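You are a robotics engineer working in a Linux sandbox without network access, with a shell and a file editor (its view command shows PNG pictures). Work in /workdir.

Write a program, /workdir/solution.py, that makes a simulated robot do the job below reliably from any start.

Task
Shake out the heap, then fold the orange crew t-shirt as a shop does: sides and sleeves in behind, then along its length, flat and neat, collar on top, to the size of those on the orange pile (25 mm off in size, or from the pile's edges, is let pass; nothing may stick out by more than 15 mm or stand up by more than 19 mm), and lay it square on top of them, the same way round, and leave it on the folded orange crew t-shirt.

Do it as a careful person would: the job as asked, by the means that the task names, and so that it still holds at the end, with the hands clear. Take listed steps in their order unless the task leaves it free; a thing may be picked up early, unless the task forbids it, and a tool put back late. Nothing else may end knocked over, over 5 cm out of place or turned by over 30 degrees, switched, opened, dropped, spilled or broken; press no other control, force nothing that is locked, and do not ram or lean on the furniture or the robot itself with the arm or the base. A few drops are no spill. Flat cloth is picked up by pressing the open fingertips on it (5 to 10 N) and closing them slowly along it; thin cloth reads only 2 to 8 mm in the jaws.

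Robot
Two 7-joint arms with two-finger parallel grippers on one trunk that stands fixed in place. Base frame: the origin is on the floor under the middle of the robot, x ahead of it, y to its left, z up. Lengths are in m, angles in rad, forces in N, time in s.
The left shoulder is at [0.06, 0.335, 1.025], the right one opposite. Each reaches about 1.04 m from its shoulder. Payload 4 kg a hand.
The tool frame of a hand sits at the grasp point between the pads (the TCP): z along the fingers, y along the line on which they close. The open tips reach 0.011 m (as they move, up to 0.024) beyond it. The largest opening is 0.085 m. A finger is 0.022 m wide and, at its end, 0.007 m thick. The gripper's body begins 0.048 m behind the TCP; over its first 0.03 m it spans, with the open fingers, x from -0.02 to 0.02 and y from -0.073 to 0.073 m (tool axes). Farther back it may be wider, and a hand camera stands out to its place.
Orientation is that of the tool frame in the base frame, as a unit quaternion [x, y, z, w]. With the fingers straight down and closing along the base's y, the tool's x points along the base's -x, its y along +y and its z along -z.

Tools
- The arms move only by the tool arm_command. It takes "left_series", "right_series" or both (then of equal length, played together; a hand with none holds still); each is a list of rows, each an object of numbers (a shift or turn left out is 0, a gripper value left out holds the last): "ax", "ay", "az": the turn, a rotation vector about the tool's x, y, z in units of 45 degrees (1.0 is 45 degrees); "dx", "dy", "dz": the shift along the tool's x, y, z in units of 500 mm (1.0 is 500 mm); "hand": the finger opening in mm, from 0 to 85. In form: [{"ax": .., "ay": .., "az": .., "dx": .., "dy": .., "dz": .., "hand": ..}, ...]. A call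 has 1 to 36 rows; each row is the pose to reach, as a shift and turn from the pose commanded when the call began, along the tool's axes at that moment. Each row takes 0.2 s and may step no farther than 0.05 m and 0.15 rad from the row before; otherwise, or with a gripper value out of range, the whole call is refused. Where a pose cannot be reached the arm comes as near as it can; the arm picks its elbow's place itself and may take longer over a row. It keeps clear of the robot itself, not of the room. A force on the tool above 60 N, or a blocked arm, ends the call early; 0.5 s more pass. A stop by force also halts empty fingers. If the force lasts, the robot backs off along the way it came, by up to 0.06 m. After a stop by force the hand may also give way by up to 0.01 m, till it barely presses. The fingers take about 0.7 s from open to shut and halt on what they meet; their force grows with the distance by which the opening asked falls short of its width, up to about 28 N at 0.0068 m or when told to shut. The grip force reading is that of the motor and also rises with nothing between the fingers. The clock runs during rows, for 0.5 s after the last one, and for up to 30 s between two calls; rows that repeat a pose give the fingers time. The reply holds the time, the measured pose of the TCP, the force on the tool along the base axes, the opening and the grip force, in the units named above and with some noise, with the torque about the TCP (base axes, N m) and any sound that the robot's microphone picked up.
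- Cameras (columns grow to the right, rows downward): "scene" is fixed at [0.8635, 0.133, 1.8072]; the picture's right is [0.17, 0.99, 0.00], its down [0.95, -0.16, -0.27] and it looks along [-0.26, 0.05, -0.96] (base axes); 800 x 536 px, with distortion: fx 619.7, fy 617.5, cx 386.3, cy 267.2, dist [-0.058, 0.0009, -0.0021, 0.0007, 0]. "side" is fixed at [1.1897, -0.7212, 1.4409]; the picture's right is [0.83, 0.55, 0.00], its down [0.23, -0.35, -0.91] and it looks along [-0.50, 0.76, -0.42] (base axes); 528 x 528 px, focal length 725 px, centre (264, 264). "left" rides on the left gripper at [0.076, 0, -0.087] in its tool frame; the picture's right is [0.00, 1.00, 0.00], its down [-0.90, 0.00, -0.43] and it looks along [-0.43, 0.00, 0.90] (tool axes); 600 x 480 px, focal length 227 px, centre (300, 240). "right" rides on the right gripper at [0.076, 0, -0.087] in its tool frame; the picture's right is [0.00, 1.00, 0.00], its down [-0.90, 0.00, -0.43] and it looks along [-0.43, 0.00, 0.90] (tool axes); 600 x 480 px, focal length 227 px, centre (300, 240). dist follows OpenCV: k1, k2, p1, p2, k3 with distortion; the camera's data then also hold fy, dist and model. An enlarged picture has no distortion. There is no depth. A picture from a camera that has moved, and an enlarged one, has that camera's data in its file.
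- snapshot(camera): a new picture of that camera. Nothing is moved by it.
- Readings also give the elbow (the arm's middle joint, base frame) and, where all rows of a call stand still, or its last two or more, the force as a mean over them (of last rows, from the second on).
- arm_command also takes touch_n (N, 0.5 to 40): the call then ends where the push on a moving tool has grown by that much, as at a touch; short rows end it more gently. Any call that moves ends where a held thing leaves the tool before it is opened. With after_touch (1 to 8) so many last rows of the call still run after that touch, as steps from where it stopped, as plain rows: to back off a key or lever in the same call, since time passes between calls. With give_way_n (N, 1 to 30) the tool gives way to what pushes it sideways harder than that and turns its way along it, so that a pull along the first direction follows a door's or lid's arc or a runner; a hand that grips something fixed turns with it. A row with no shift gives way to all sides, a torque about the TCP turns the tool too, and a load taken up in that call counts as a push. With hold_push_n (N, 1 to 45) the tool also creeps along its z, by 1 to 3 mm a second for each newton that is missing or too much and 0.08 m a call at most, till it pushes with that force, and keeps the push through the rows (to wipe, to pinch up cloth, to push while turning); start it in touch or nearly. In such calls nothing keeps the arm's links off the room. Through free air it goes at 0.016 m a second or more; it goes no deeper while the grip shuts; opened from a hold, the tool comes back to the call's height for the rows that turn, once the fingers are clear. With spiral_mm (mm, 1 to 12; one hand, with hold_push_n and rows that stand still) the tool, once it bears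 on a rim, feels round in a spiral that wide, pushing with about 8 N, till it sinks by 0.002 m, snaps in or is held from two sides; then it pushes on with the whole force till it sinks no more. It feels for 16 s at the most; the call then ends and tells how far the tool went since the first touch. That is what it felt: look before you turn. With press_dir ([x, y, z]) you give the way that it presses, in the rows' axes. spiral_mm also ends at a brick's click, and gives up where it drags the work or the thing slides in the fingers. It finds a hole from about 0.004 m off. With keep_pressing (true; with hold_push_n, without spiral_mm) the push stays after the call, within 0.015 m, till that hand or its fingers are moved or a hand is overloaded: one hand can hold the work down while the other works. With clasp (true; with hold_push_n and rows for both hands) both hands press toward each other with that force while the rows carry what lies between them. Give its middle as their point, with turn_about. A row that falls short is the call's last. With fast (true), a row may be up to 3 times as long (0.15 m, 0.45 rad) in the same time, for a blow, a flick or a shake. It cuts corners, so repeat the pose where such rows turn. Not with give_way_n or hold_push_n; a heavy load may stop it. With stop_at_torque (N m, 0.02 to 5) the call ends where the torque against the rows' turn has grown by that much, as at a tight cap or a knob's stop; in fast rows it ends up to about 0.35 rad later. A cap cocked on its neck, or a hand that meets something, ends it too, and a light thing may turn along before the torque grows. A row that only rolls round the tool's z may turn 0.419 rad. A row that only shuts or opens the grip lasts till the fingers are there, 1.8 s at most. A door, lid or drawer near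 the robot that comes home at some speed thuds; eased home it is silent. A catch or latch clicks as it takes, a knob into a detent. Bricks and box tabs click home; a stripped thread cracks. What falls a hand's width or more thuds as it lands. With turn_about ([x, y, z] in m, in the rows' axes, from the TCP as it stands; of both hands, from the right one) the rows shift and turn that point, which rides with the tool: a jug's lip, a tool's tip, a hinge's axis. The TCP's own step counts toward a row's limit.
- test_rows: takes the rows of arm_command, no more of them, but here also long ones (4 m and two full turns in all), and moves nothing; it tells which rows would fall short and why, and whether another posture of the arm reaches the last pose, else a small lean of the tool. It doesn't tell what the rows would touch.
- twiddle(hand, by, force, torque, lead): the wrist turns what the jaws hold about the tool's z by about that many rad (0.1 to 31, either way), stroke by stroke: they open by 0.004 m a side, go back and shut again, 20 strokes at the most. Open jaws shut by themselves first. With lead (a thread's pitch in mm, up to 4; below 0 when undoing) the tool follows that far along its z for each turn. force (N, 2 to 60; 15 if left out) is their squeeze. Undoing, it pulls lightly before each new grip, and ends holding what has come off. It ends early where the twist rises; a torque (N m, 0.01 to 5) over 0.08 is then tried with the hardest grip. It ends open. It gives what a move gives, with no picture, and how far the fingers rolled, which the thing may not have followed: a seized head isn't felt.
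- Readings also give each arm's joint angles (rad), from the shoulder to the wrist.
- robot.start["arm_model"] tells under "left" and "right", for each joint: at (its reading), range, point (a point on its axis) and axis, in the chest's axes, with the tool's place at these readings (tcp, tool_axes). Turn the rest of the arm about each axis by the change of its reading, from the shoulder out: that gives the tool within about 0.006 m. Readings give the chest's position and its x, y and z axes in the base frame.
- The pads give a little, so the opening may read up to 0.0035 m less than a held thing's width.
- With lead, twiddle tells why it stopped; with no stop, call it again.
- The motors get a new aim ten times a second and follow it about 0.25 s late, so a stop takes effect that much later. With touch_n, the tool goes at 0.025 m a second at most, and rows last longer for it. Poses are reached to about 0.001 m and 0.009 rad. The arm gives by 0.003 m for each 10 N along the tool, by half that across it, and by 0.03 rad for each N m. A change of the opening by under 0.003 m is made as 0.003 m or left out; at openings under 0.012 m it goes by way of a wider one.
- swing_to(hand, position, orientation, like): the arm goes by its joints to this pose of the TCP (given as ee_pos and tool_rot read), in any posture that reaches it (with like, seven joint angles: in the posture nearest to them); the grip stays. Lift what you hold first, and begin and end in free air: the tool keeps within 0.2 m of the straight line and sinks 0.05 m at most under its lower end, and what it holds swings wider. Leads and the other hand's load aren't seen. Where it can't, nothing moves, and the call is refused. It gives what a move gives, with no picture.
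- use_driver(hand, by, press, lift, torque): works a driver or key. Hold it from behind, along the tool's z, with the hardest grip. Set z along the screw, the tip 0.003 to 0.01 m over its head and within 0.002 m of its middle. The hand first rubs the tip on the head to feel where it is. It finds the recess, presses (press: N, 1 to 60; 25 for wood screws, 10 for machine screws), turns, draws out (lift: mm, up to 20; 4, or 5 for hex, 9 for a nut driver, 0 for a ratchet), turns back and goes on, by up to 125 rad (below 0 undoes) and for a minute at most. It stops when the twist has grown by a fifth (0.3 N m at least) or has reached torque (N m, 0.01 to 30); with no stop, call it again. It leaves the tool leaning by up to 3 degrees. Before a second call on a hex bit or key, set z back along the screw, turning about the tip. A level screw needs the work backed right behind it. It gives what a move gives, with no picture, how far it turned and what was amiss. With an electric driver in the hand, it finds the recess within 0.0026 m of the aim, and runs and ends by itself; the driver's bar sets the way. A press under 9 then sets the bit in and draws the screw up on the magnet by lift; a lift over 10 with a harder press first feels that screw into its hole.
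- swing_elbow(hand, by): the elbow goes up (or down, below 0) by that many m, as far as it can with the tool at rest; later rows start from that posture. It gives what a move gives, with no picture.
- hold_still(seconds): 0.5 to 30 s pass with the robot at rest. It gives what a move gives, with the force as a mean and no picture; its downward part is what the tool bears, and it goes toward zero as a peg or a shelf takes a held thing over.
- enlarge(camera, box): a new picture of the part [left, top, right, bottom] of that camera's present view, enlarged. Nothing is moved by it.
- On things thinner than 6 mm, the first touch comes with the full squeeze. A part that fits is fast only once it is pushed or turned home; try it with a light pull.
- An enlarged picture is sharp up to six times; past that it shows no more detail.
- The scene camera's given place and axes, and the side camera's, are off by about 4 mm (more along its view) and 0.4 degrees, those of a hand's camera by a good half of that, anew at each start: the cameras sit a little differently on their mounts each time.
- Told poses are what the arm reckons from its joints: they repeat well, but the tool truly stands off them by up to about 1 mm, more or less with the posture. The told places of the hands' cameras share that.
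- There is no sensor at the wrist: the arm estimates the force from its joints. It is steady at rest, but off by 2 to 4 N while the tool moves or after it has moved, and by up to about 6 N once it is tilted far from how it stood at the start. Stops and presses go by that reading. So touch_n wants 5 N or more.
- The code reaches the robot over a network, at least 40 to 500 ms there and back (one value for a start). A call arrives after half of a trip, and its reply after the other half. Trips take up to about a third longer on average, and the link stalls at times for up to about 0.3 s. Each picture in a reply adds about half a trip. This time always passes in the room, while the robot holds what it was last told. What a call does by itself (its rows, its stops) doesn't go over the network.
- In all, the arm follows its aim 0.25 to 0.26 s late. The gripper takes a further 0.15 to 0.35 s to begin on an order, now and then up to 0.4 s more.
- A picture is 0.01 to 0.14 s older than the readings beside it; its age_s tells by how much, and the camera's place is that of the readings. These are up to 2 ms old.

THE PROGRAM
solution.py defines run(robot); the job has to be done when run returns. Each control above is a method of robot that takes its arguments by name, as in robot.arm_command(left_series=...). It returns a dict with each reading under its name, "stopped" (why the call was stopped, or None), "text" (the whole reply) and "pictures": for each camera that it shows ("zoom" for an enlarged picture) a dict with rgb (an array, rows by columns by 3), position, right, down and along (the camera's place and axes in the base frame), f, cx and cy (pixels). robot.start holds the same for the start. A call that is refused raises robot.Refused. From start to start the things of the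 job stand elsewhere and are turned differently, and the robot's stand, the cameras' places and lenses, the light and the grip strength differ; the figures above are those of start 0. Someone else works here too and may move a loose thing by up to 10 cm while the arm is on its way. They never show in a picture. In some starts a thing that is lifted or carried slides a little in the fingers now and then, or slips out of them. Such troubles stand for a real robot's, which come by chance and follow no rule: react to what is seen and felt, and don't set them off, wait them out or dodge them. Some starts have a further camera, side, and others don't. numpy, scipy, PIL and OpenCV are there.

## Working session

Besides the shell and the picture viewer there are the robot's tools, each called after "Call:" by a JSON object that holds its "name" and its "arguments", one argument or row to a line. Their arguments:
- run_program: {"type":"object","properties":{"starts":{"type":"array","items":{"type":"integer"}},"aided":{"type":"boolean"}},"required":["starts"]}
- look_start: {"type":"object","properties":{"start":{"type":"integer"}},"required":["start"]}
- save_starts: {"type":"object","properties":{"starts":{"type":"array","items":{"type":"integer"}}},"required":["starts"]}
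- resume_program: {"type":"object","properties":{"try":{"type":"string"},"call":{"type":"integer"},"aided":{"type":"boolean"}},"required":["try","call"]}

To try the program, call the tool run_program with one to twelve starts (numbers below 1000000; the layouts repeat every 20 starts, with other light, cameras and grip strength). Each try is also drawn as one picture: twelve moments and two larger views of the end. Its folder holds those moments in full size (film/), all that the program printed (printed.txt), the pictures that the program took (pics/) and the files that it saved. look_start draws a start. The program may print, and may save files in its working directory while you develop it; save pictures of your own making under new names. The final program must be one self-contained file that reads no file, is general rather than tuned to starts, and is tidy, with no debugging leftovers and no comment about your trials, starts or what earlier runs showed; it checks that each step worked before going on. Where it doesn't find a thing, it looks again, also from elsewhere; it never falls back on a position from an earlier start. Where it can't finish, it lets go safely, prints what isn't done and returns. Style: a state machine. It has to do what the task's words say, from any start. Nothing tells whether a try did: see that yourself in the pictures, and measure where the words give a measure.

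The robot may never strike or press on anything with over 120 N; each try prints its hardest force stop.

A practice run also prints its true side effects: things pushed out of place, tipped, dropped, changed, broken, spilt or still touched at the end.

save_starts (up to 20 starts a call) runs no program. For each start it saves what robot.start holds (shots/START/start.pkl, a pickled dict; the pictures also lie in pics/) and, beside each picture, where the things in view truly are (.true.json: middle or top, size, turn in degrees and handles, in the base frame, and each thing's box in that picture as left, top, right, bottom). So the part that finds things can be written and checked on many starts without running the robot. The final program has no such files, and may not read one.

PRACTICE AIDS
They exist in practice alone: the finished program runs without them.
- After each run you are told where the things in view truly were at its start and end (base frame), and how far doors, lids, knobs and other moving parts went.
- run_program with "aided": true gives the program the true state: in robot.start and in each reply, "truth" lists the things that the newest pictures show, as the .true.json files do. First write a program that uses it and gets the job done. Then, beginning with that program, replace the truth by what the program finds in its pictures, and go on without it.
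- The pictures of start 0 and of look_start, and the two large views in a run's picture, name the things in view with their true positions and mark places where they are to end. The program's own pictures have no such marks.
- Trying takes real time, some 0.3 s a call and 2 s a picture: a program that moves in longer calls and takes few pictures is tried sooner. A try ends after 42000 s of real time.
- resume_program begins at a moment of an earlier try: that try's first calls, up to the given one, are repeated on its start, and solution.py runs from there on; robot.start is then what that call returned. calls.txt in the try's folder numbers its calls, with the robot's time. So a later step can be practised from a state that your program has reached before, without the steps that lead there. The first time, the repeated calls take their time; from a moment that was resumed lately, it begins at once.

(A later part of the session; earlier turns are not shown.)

View /workdir/view/b.png

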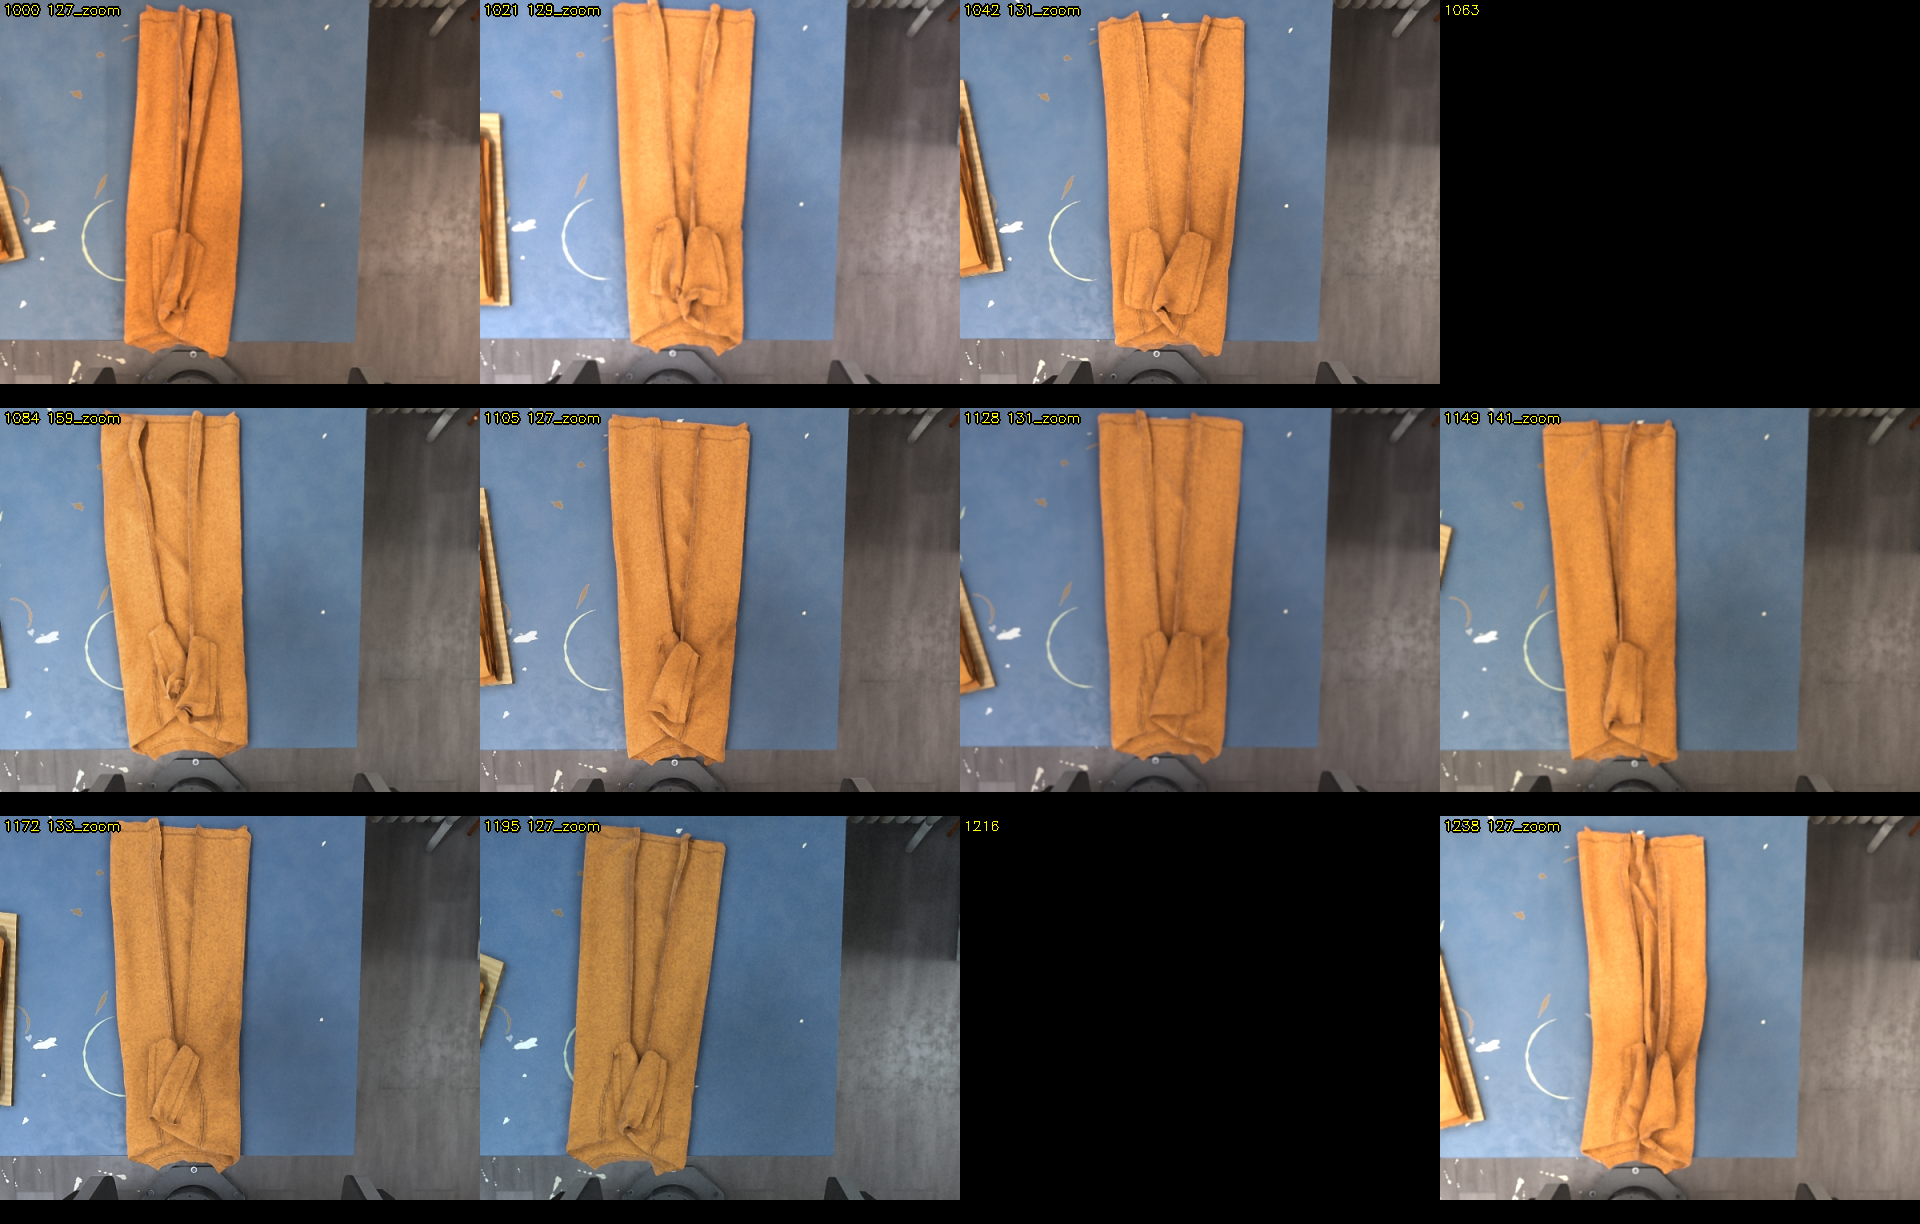

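View /workdir/view/c.png

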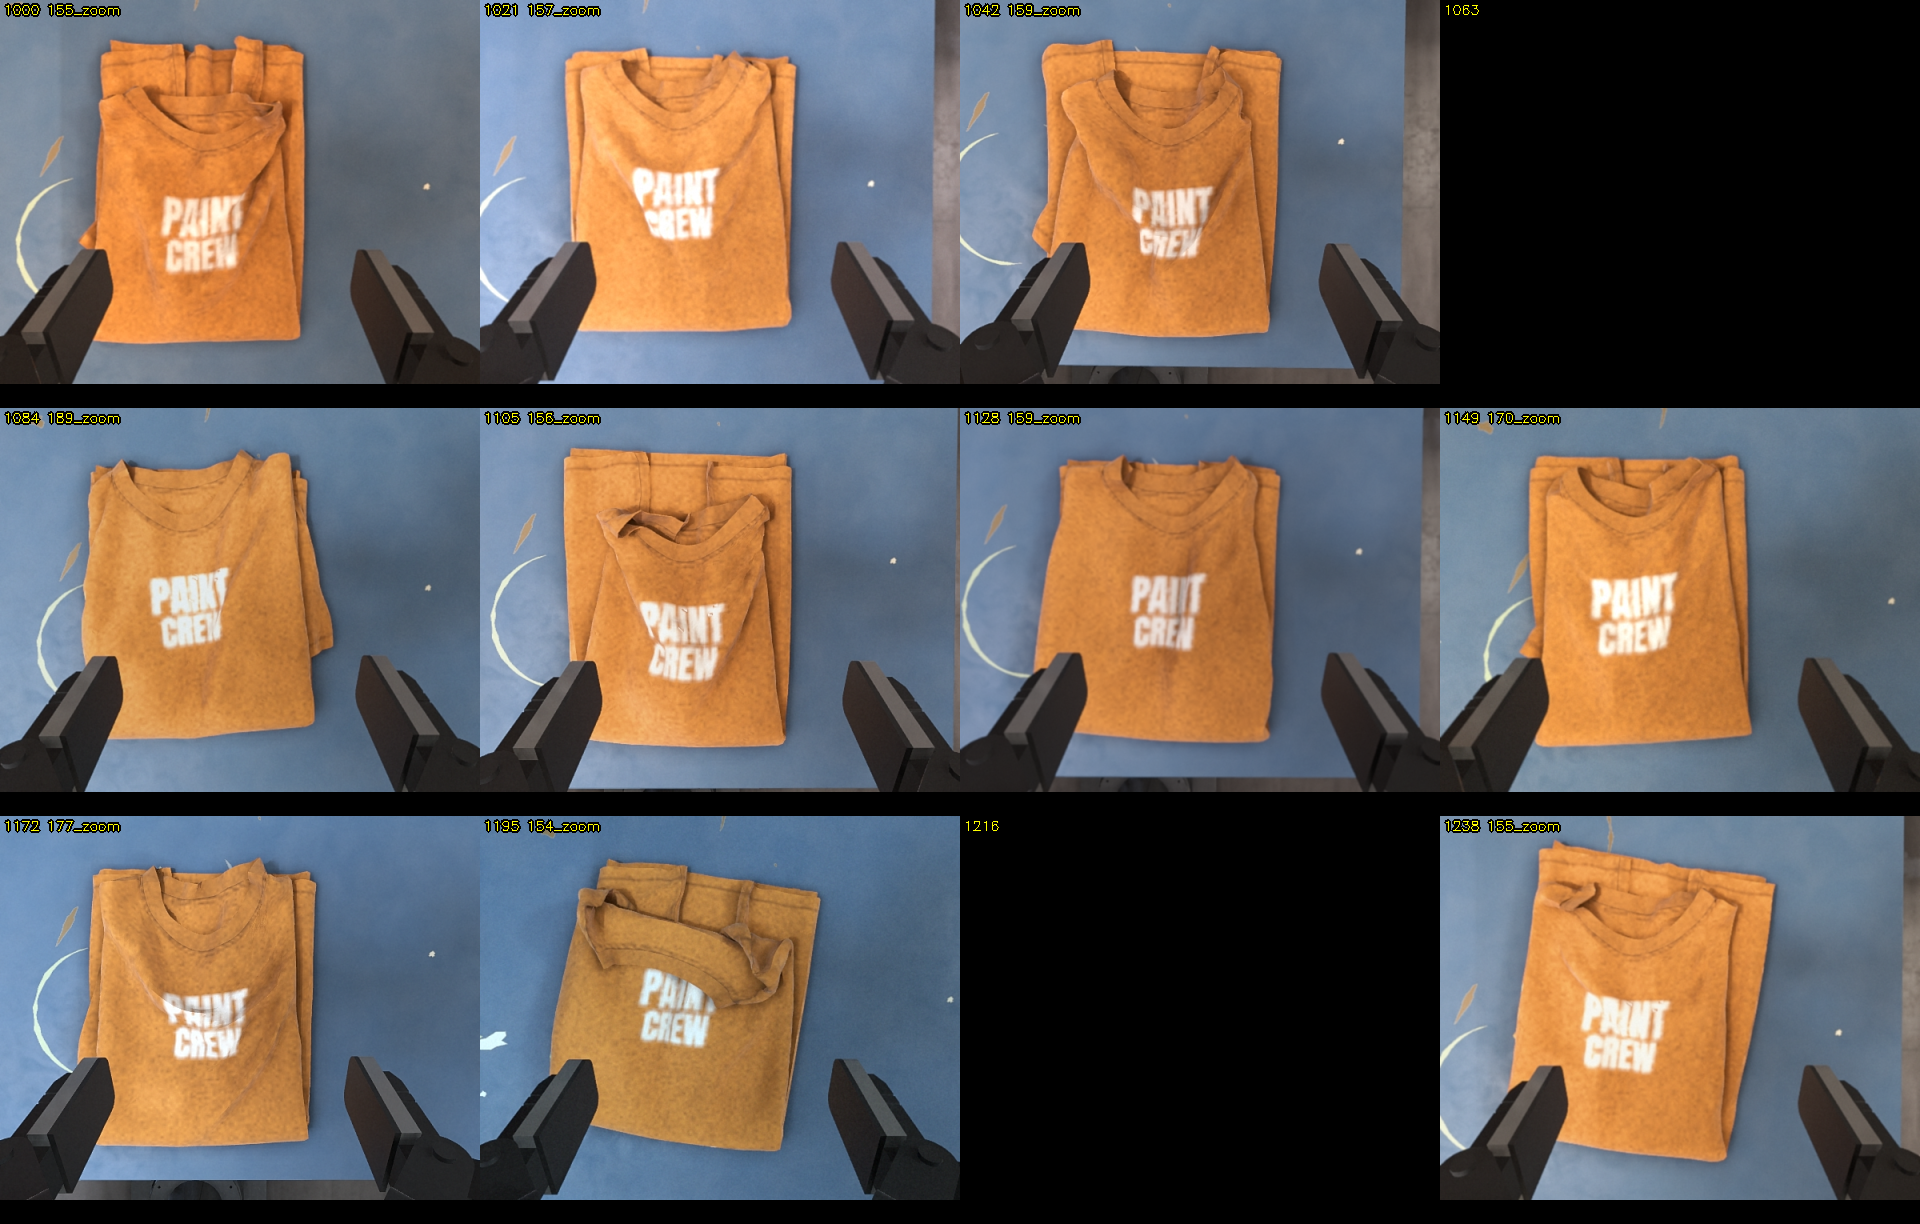

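View /workdir/view/d.png

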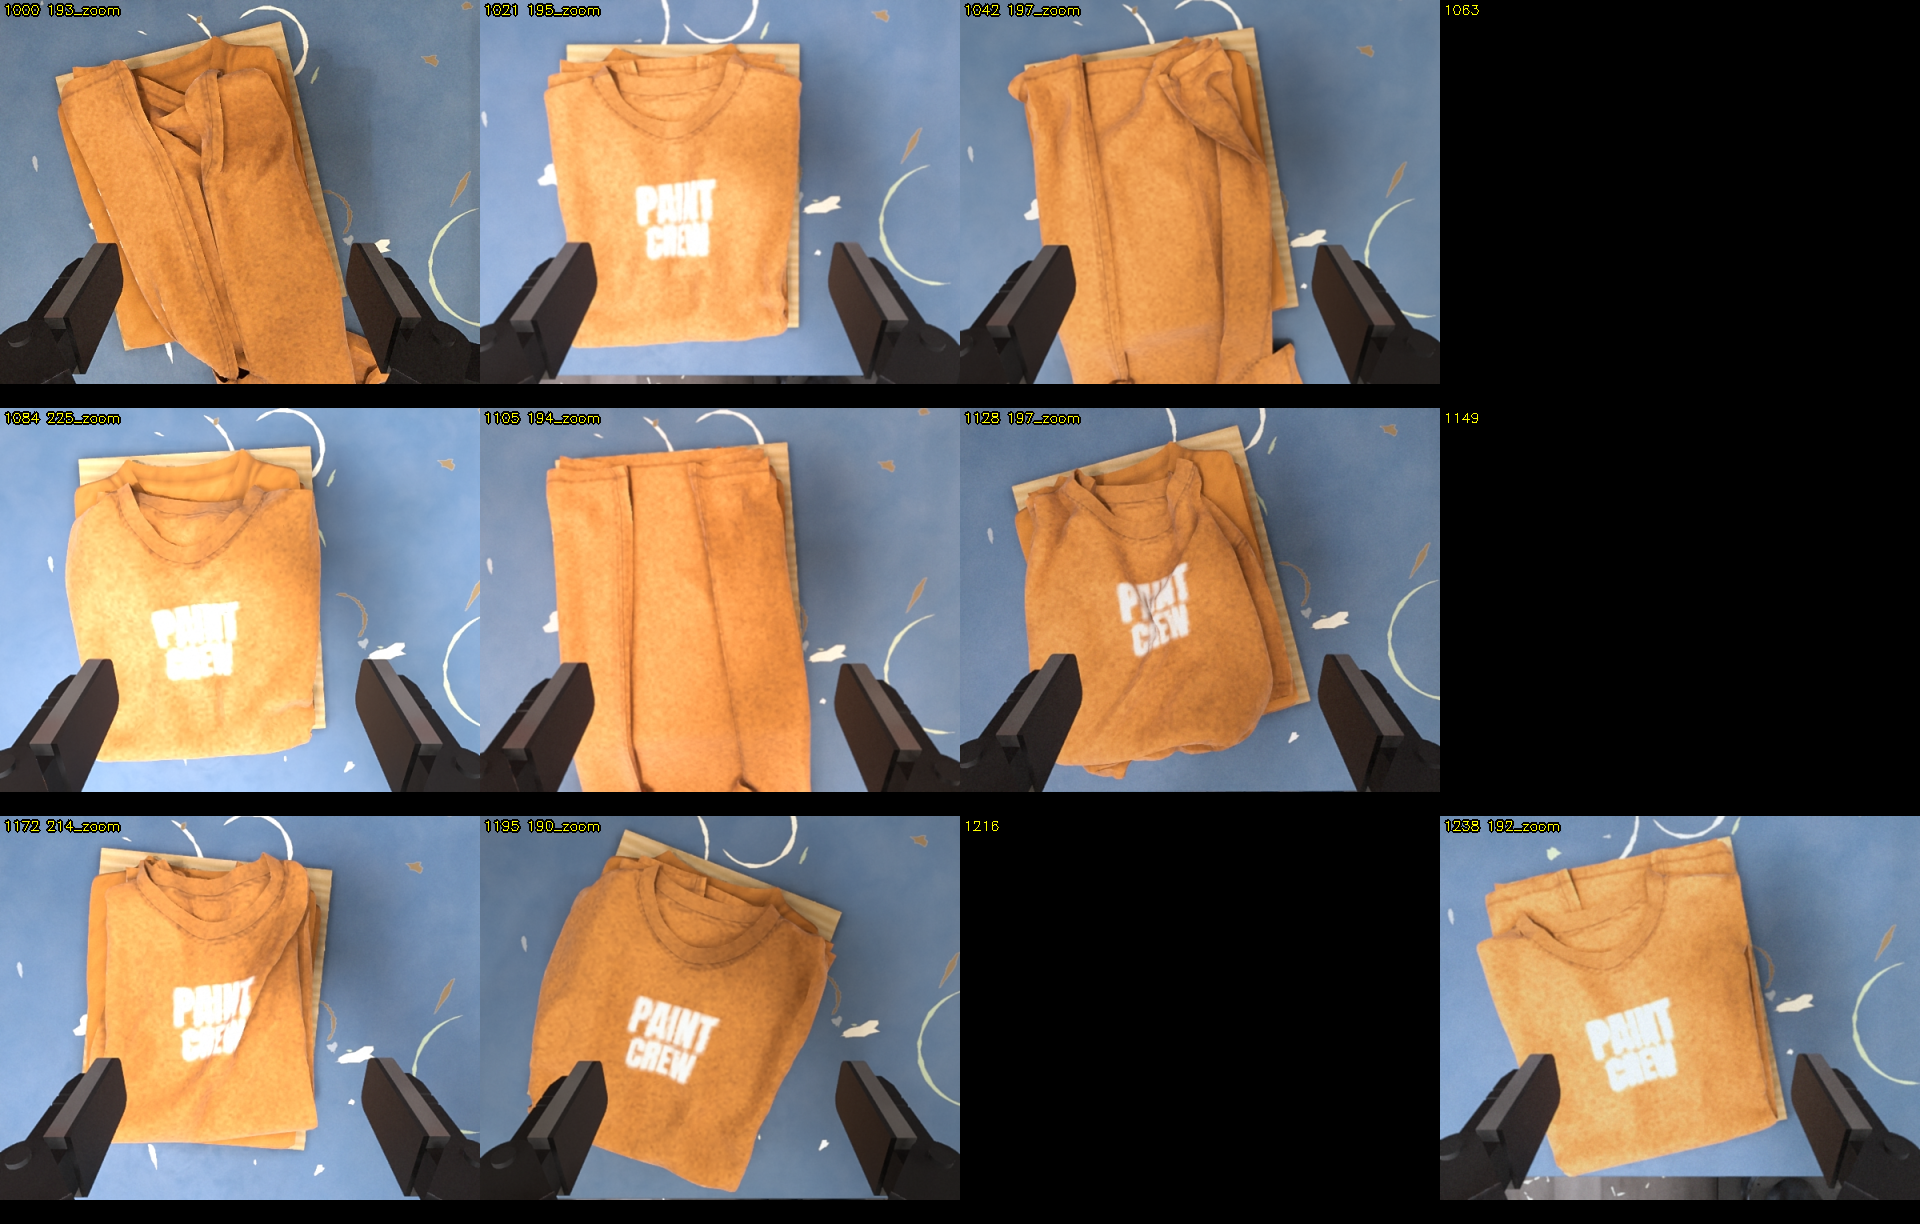

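```bash
cd /workdir; python3 dev/pk.py view/e.png 4 480 'runs/010_start1021,runs/010_start1084,runs/010_start1195,runs/010_start1238' 'side.*carry_c$' 'side.*carry_c/release' 'side.*inspect@1' 'side.*inspect@2'; for k in 1021 1084 1195 1238; do echo == $k; grep 'VAR\|after side\|packet\|FINAL\|measured' runs/010_start$k/log.txt | cut -c1-520; grep -A60 FINAL runs/010_start$k/log.txt | grep '^     K' | awk '{printf "%s ",$NF}'; echo; done
```

```text
== 1021
VAR ((0.02, 0.025, 0, 0), (0.028, 0.035, 0, 0), (0.028, -1.5707963267948966, 0, 0.026, 1), ('C', -1.5707963267948966, 0.05, 0.012, 0))
== measured level 0.74 edge 0.402 lane -0.104 pile [0.663, 0.391] 0.7 0.353 0.284 top 0.783
   after side left widths [0.37, 0.406, 0.382, 0.364, 0.366, 0.368, 0.372, 0.372]
   after side right widths [0.236, 0.238, 0.24, 0.246, 0.254, 0.258, 0.262, 0.27]
   packet [0.512, -0.134] 0.3 0.335 0.264
== measured level 0.74 edge 0.402 lane -0.104 pile [0.662, 0.391] 0.9 0.354 0.284 top 0.783
   FINAL {'name': 'orange crew t-shirt', 'centre': [0.637, 0.39, 0.801], 'corners': [[0.819, 0.273, 0.797], [0.81, 0.525, 0.792], [0.479, 0.509, 0.815], [0.487, 0.265, 0.803]], 'top_z': 0.829, 'own_corners': [[0.807, 0.454, 0.798], [0.815, 0.351, 0.801], [0.684, 0.287, 0.798], [0.639, 0.497, 0.798]], 'lies_open': 0.27, 'neck': [0.792, 0.395, 0.795]} {'name': 'orange pile', 'top': [0.661, 0.387, 0.785], 'size': [0.3, 0.37], 'yaw': -90.0}
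0.829 0.829 0.829 0.829 0.829 0.828 0.829 0.829 0.829 0.829 0.829 0.829 0.829 0.829 
== 1084
VAR ((0.025, 0.03, 0.013, 0.9), (0.02, 0.025, 0.013, 0), (0.028, -1.5707963267948966, 0.02, 0.06, 1), ('C', -1.5707963267948966, 0.06, 0.018, 1))
== measured level 0.749 edge 0.4 lane -0.06 pile [0.713, 0.453] 4.3 0.353 0.285 top 0.788
   after side left widths [0.345, 0.405, 0.395, 0.365, 0.373, 0.373, 0.375, 0.373]
   after side right widths [0.247, 0.251, 0.253, 0.258, 0.263, 0.265, 0.263, 0.263]
   packet [0.501, -0.087] 1.0 0.343 0.276
== measured level 0.749 edge 0.4 lane -0.06 pile [0.712, 0.453] 4.2 0.353 0.285 top 0.788
   FINAL {'name': 'orange crew t-shirt', 'centre': [0.677, 0.448, 0.805], 'corners': [[0.822, 0.323, 0.833], [0.834, 0.57, 0.799], [0.523, 0.571, 0.796], [0.539, 0.32, 0.801]], 'top_z': 0.845, 'own_corners': [[0.814, 0.533, 0.809], [0.794, 0.413, 0.805], [0.764, 0.333, 0.818], [0.692, 0.539, 0.804]], 'lies_open': 0.25, 'neck': [0.825, 0.456, 0.791]} {'name': 'orange pile', 'top': [0.712, 0.45, 0.785], 'size': [0.3, 0.37], 'yaw': -86.0}
0.845 0.845 0.845 0.845 0.845 0.845 0.845 0.845 0.845 0.845 0.845 0.845 0.845 0.845 
== 1195
VAR ((0.025, 0.03, 0.013, 0), (0.025, 0.03, 0.008, 0.9), (0.028, 0, 0, 0.026, 1), ('C', -1.5707963267948966, 0.06, 0.018, 0))
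== measured level 0.738 edge 0.402 lane -0.06 pile [0.672, 0.442] -20.4 0.354 0.285 top 0.783
   after side left widths [0.372, 0.406, 0.374, 0.362, 0.366, 0.366, 0.368, 0.366]
   after side right widths [0.252, 0.248, 0.252, 0.256, 0.262, 0.264, 0.268, 0.264]
   packet [0.523, -0.009] -10.3 0.324 0.289
== measured level 0.738 edge 0.402 lane -0.06 pile [0.672, 0.442] -20.4 0.354 0.285 top 0.784
   FINAL {'name': 'orange crew t-shirt', 'centre': [0.647, 0.45, 0.799], 'corners': [[0.845, 0.508, 0.797], [0.551, 0.618, 0.809], [0.449, 0.373, 0.806], [0.743, 0.255, 0.795]], 'top_z': 0.824, 'own_corners': [[0.82, 0.419, 0.802], [0.756, 0.323, 0.8], [0.706, 0.385, 0.8], [0.747, 0.488, 0.797]], 'lies_open': 0.3, 'neck': [0.795, 0.403, 0.8]} {'name': 'orange pile', 'top': [0.671, 0.441, 0.785], 'size': [0.3, 0.37], 'yaw': -111.0}
0.824 0.824 0.824 0.824 0.824 0.824 0.824 0.824 0.824 0.824 0.824 0.824 0.824 0.824 
== 1238
VAR ((0.025, 0.03, 0, 0.9), (0.025, 0.03, 0.013, 0), (0.028, -1.5707963267948966, 0.026, 0.026, 1), ('C', -1.5707963267948966, 0.04, 0.008, 0))
== measured level 0.731 edge 0.4 lane -0.124 pile [0.641, 0.402] 12.3 0.353 0.283 top 0.781
   after side left widths [0.366, 0.402, 0.366, 0.362, 0.368, 0.37, 0.376, 0.374]
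   after side right widths [0.237, 0.227, 0.219, 0.231, 0.237, 0.235, 0.243, 0.243]
   packet [0.544, -0.103] -9.4 0.345 0.278
== measured level 0.731 edge 0.4 lane -0.125 pile [0.64, 0.404] 12.6 0.357 0.288 top 0.777
   FINAL {'name': 'orange crew t-shirt', 'centre': [0.617, 0.404, 0.8], 'corners': [[0.821, 0.295, 0.784], [0.761, 0.582, 0.793], [0.438, 0.492, 0.8], [0.504, 0.237, 0.795]], 'top_z': 0.828, 'own_corners': [[0.789, 0.496, 0.798], [0.816, 0.373, 0.8], [0.705, 0.382, 0.794], [0.583, 0.509, 0.805]], 'lies_open': 0.29, 'neck': [0.75, 0.456, 0.794]} {'name': 'orange pile', 'top': [0.637, 0.4, 0.785], 'size': [0.3, 0.37], 'yaw': -78.0}
0.828 0.828 0.828 0.828 0.828 0.828 0.828 0.828 0.828 0.828 0.828 0.828 0.828 0.828 
```

View /workdir/view/e.png

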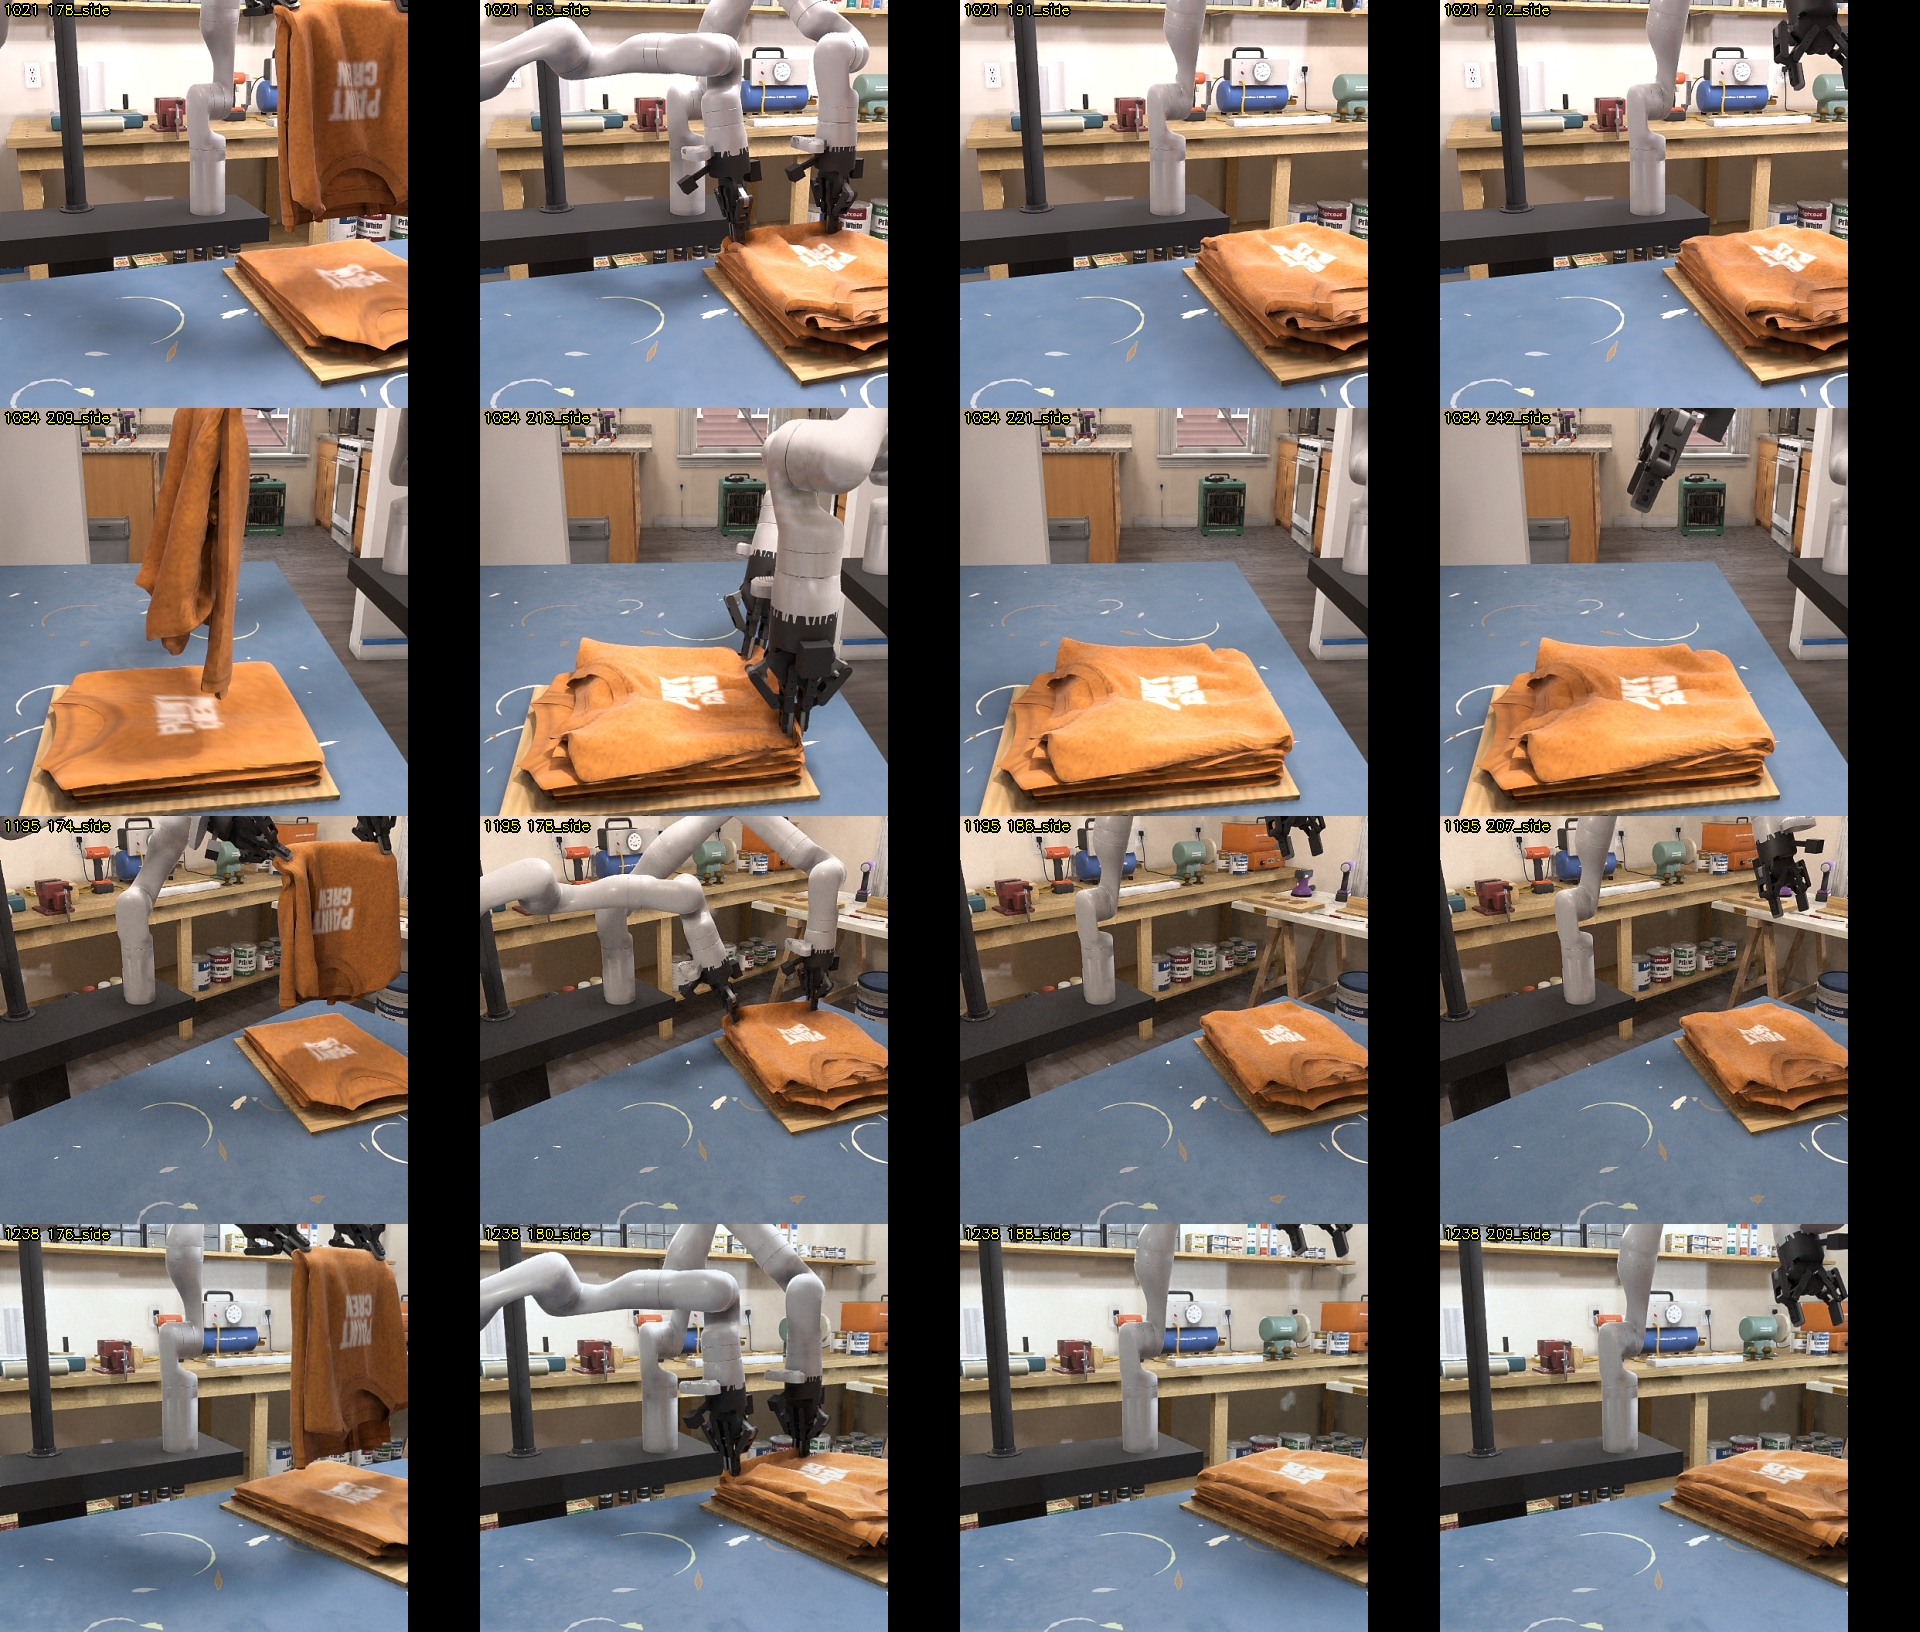

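```bash
cd /workdir; ls; wc -l src/* dev/*.py
```

```text
dev
pics
runs
shots
solution.py
src
start0
view
    57 src/1_head.py
   244 src/2_arms.py
   230 src/3_sight.py
    74 src/4_scene.py
   470 src/5_job.py
    51 dev/base.py
    27 dev/cam.py
    12 dev/e1.py
    26 dev/e2.py
    80 dev/e3.py
   117 dev/e4.py
   159 dev/e5.py
    25 dev/keys.py
    30 dev/kin.py
   183 dev/lib.py
    89 dev/mock.py
    40 dev/mock0.py
    18 dev/montage.py
   121 dev/ov8.py
    42 dev/ov_log.py
    25 dev/pk.py
  1238 dev/sol_b8.py
    33 dev/t1.py
    13 dev/t2.py
    19 dev/tops.py
  3423 total
```

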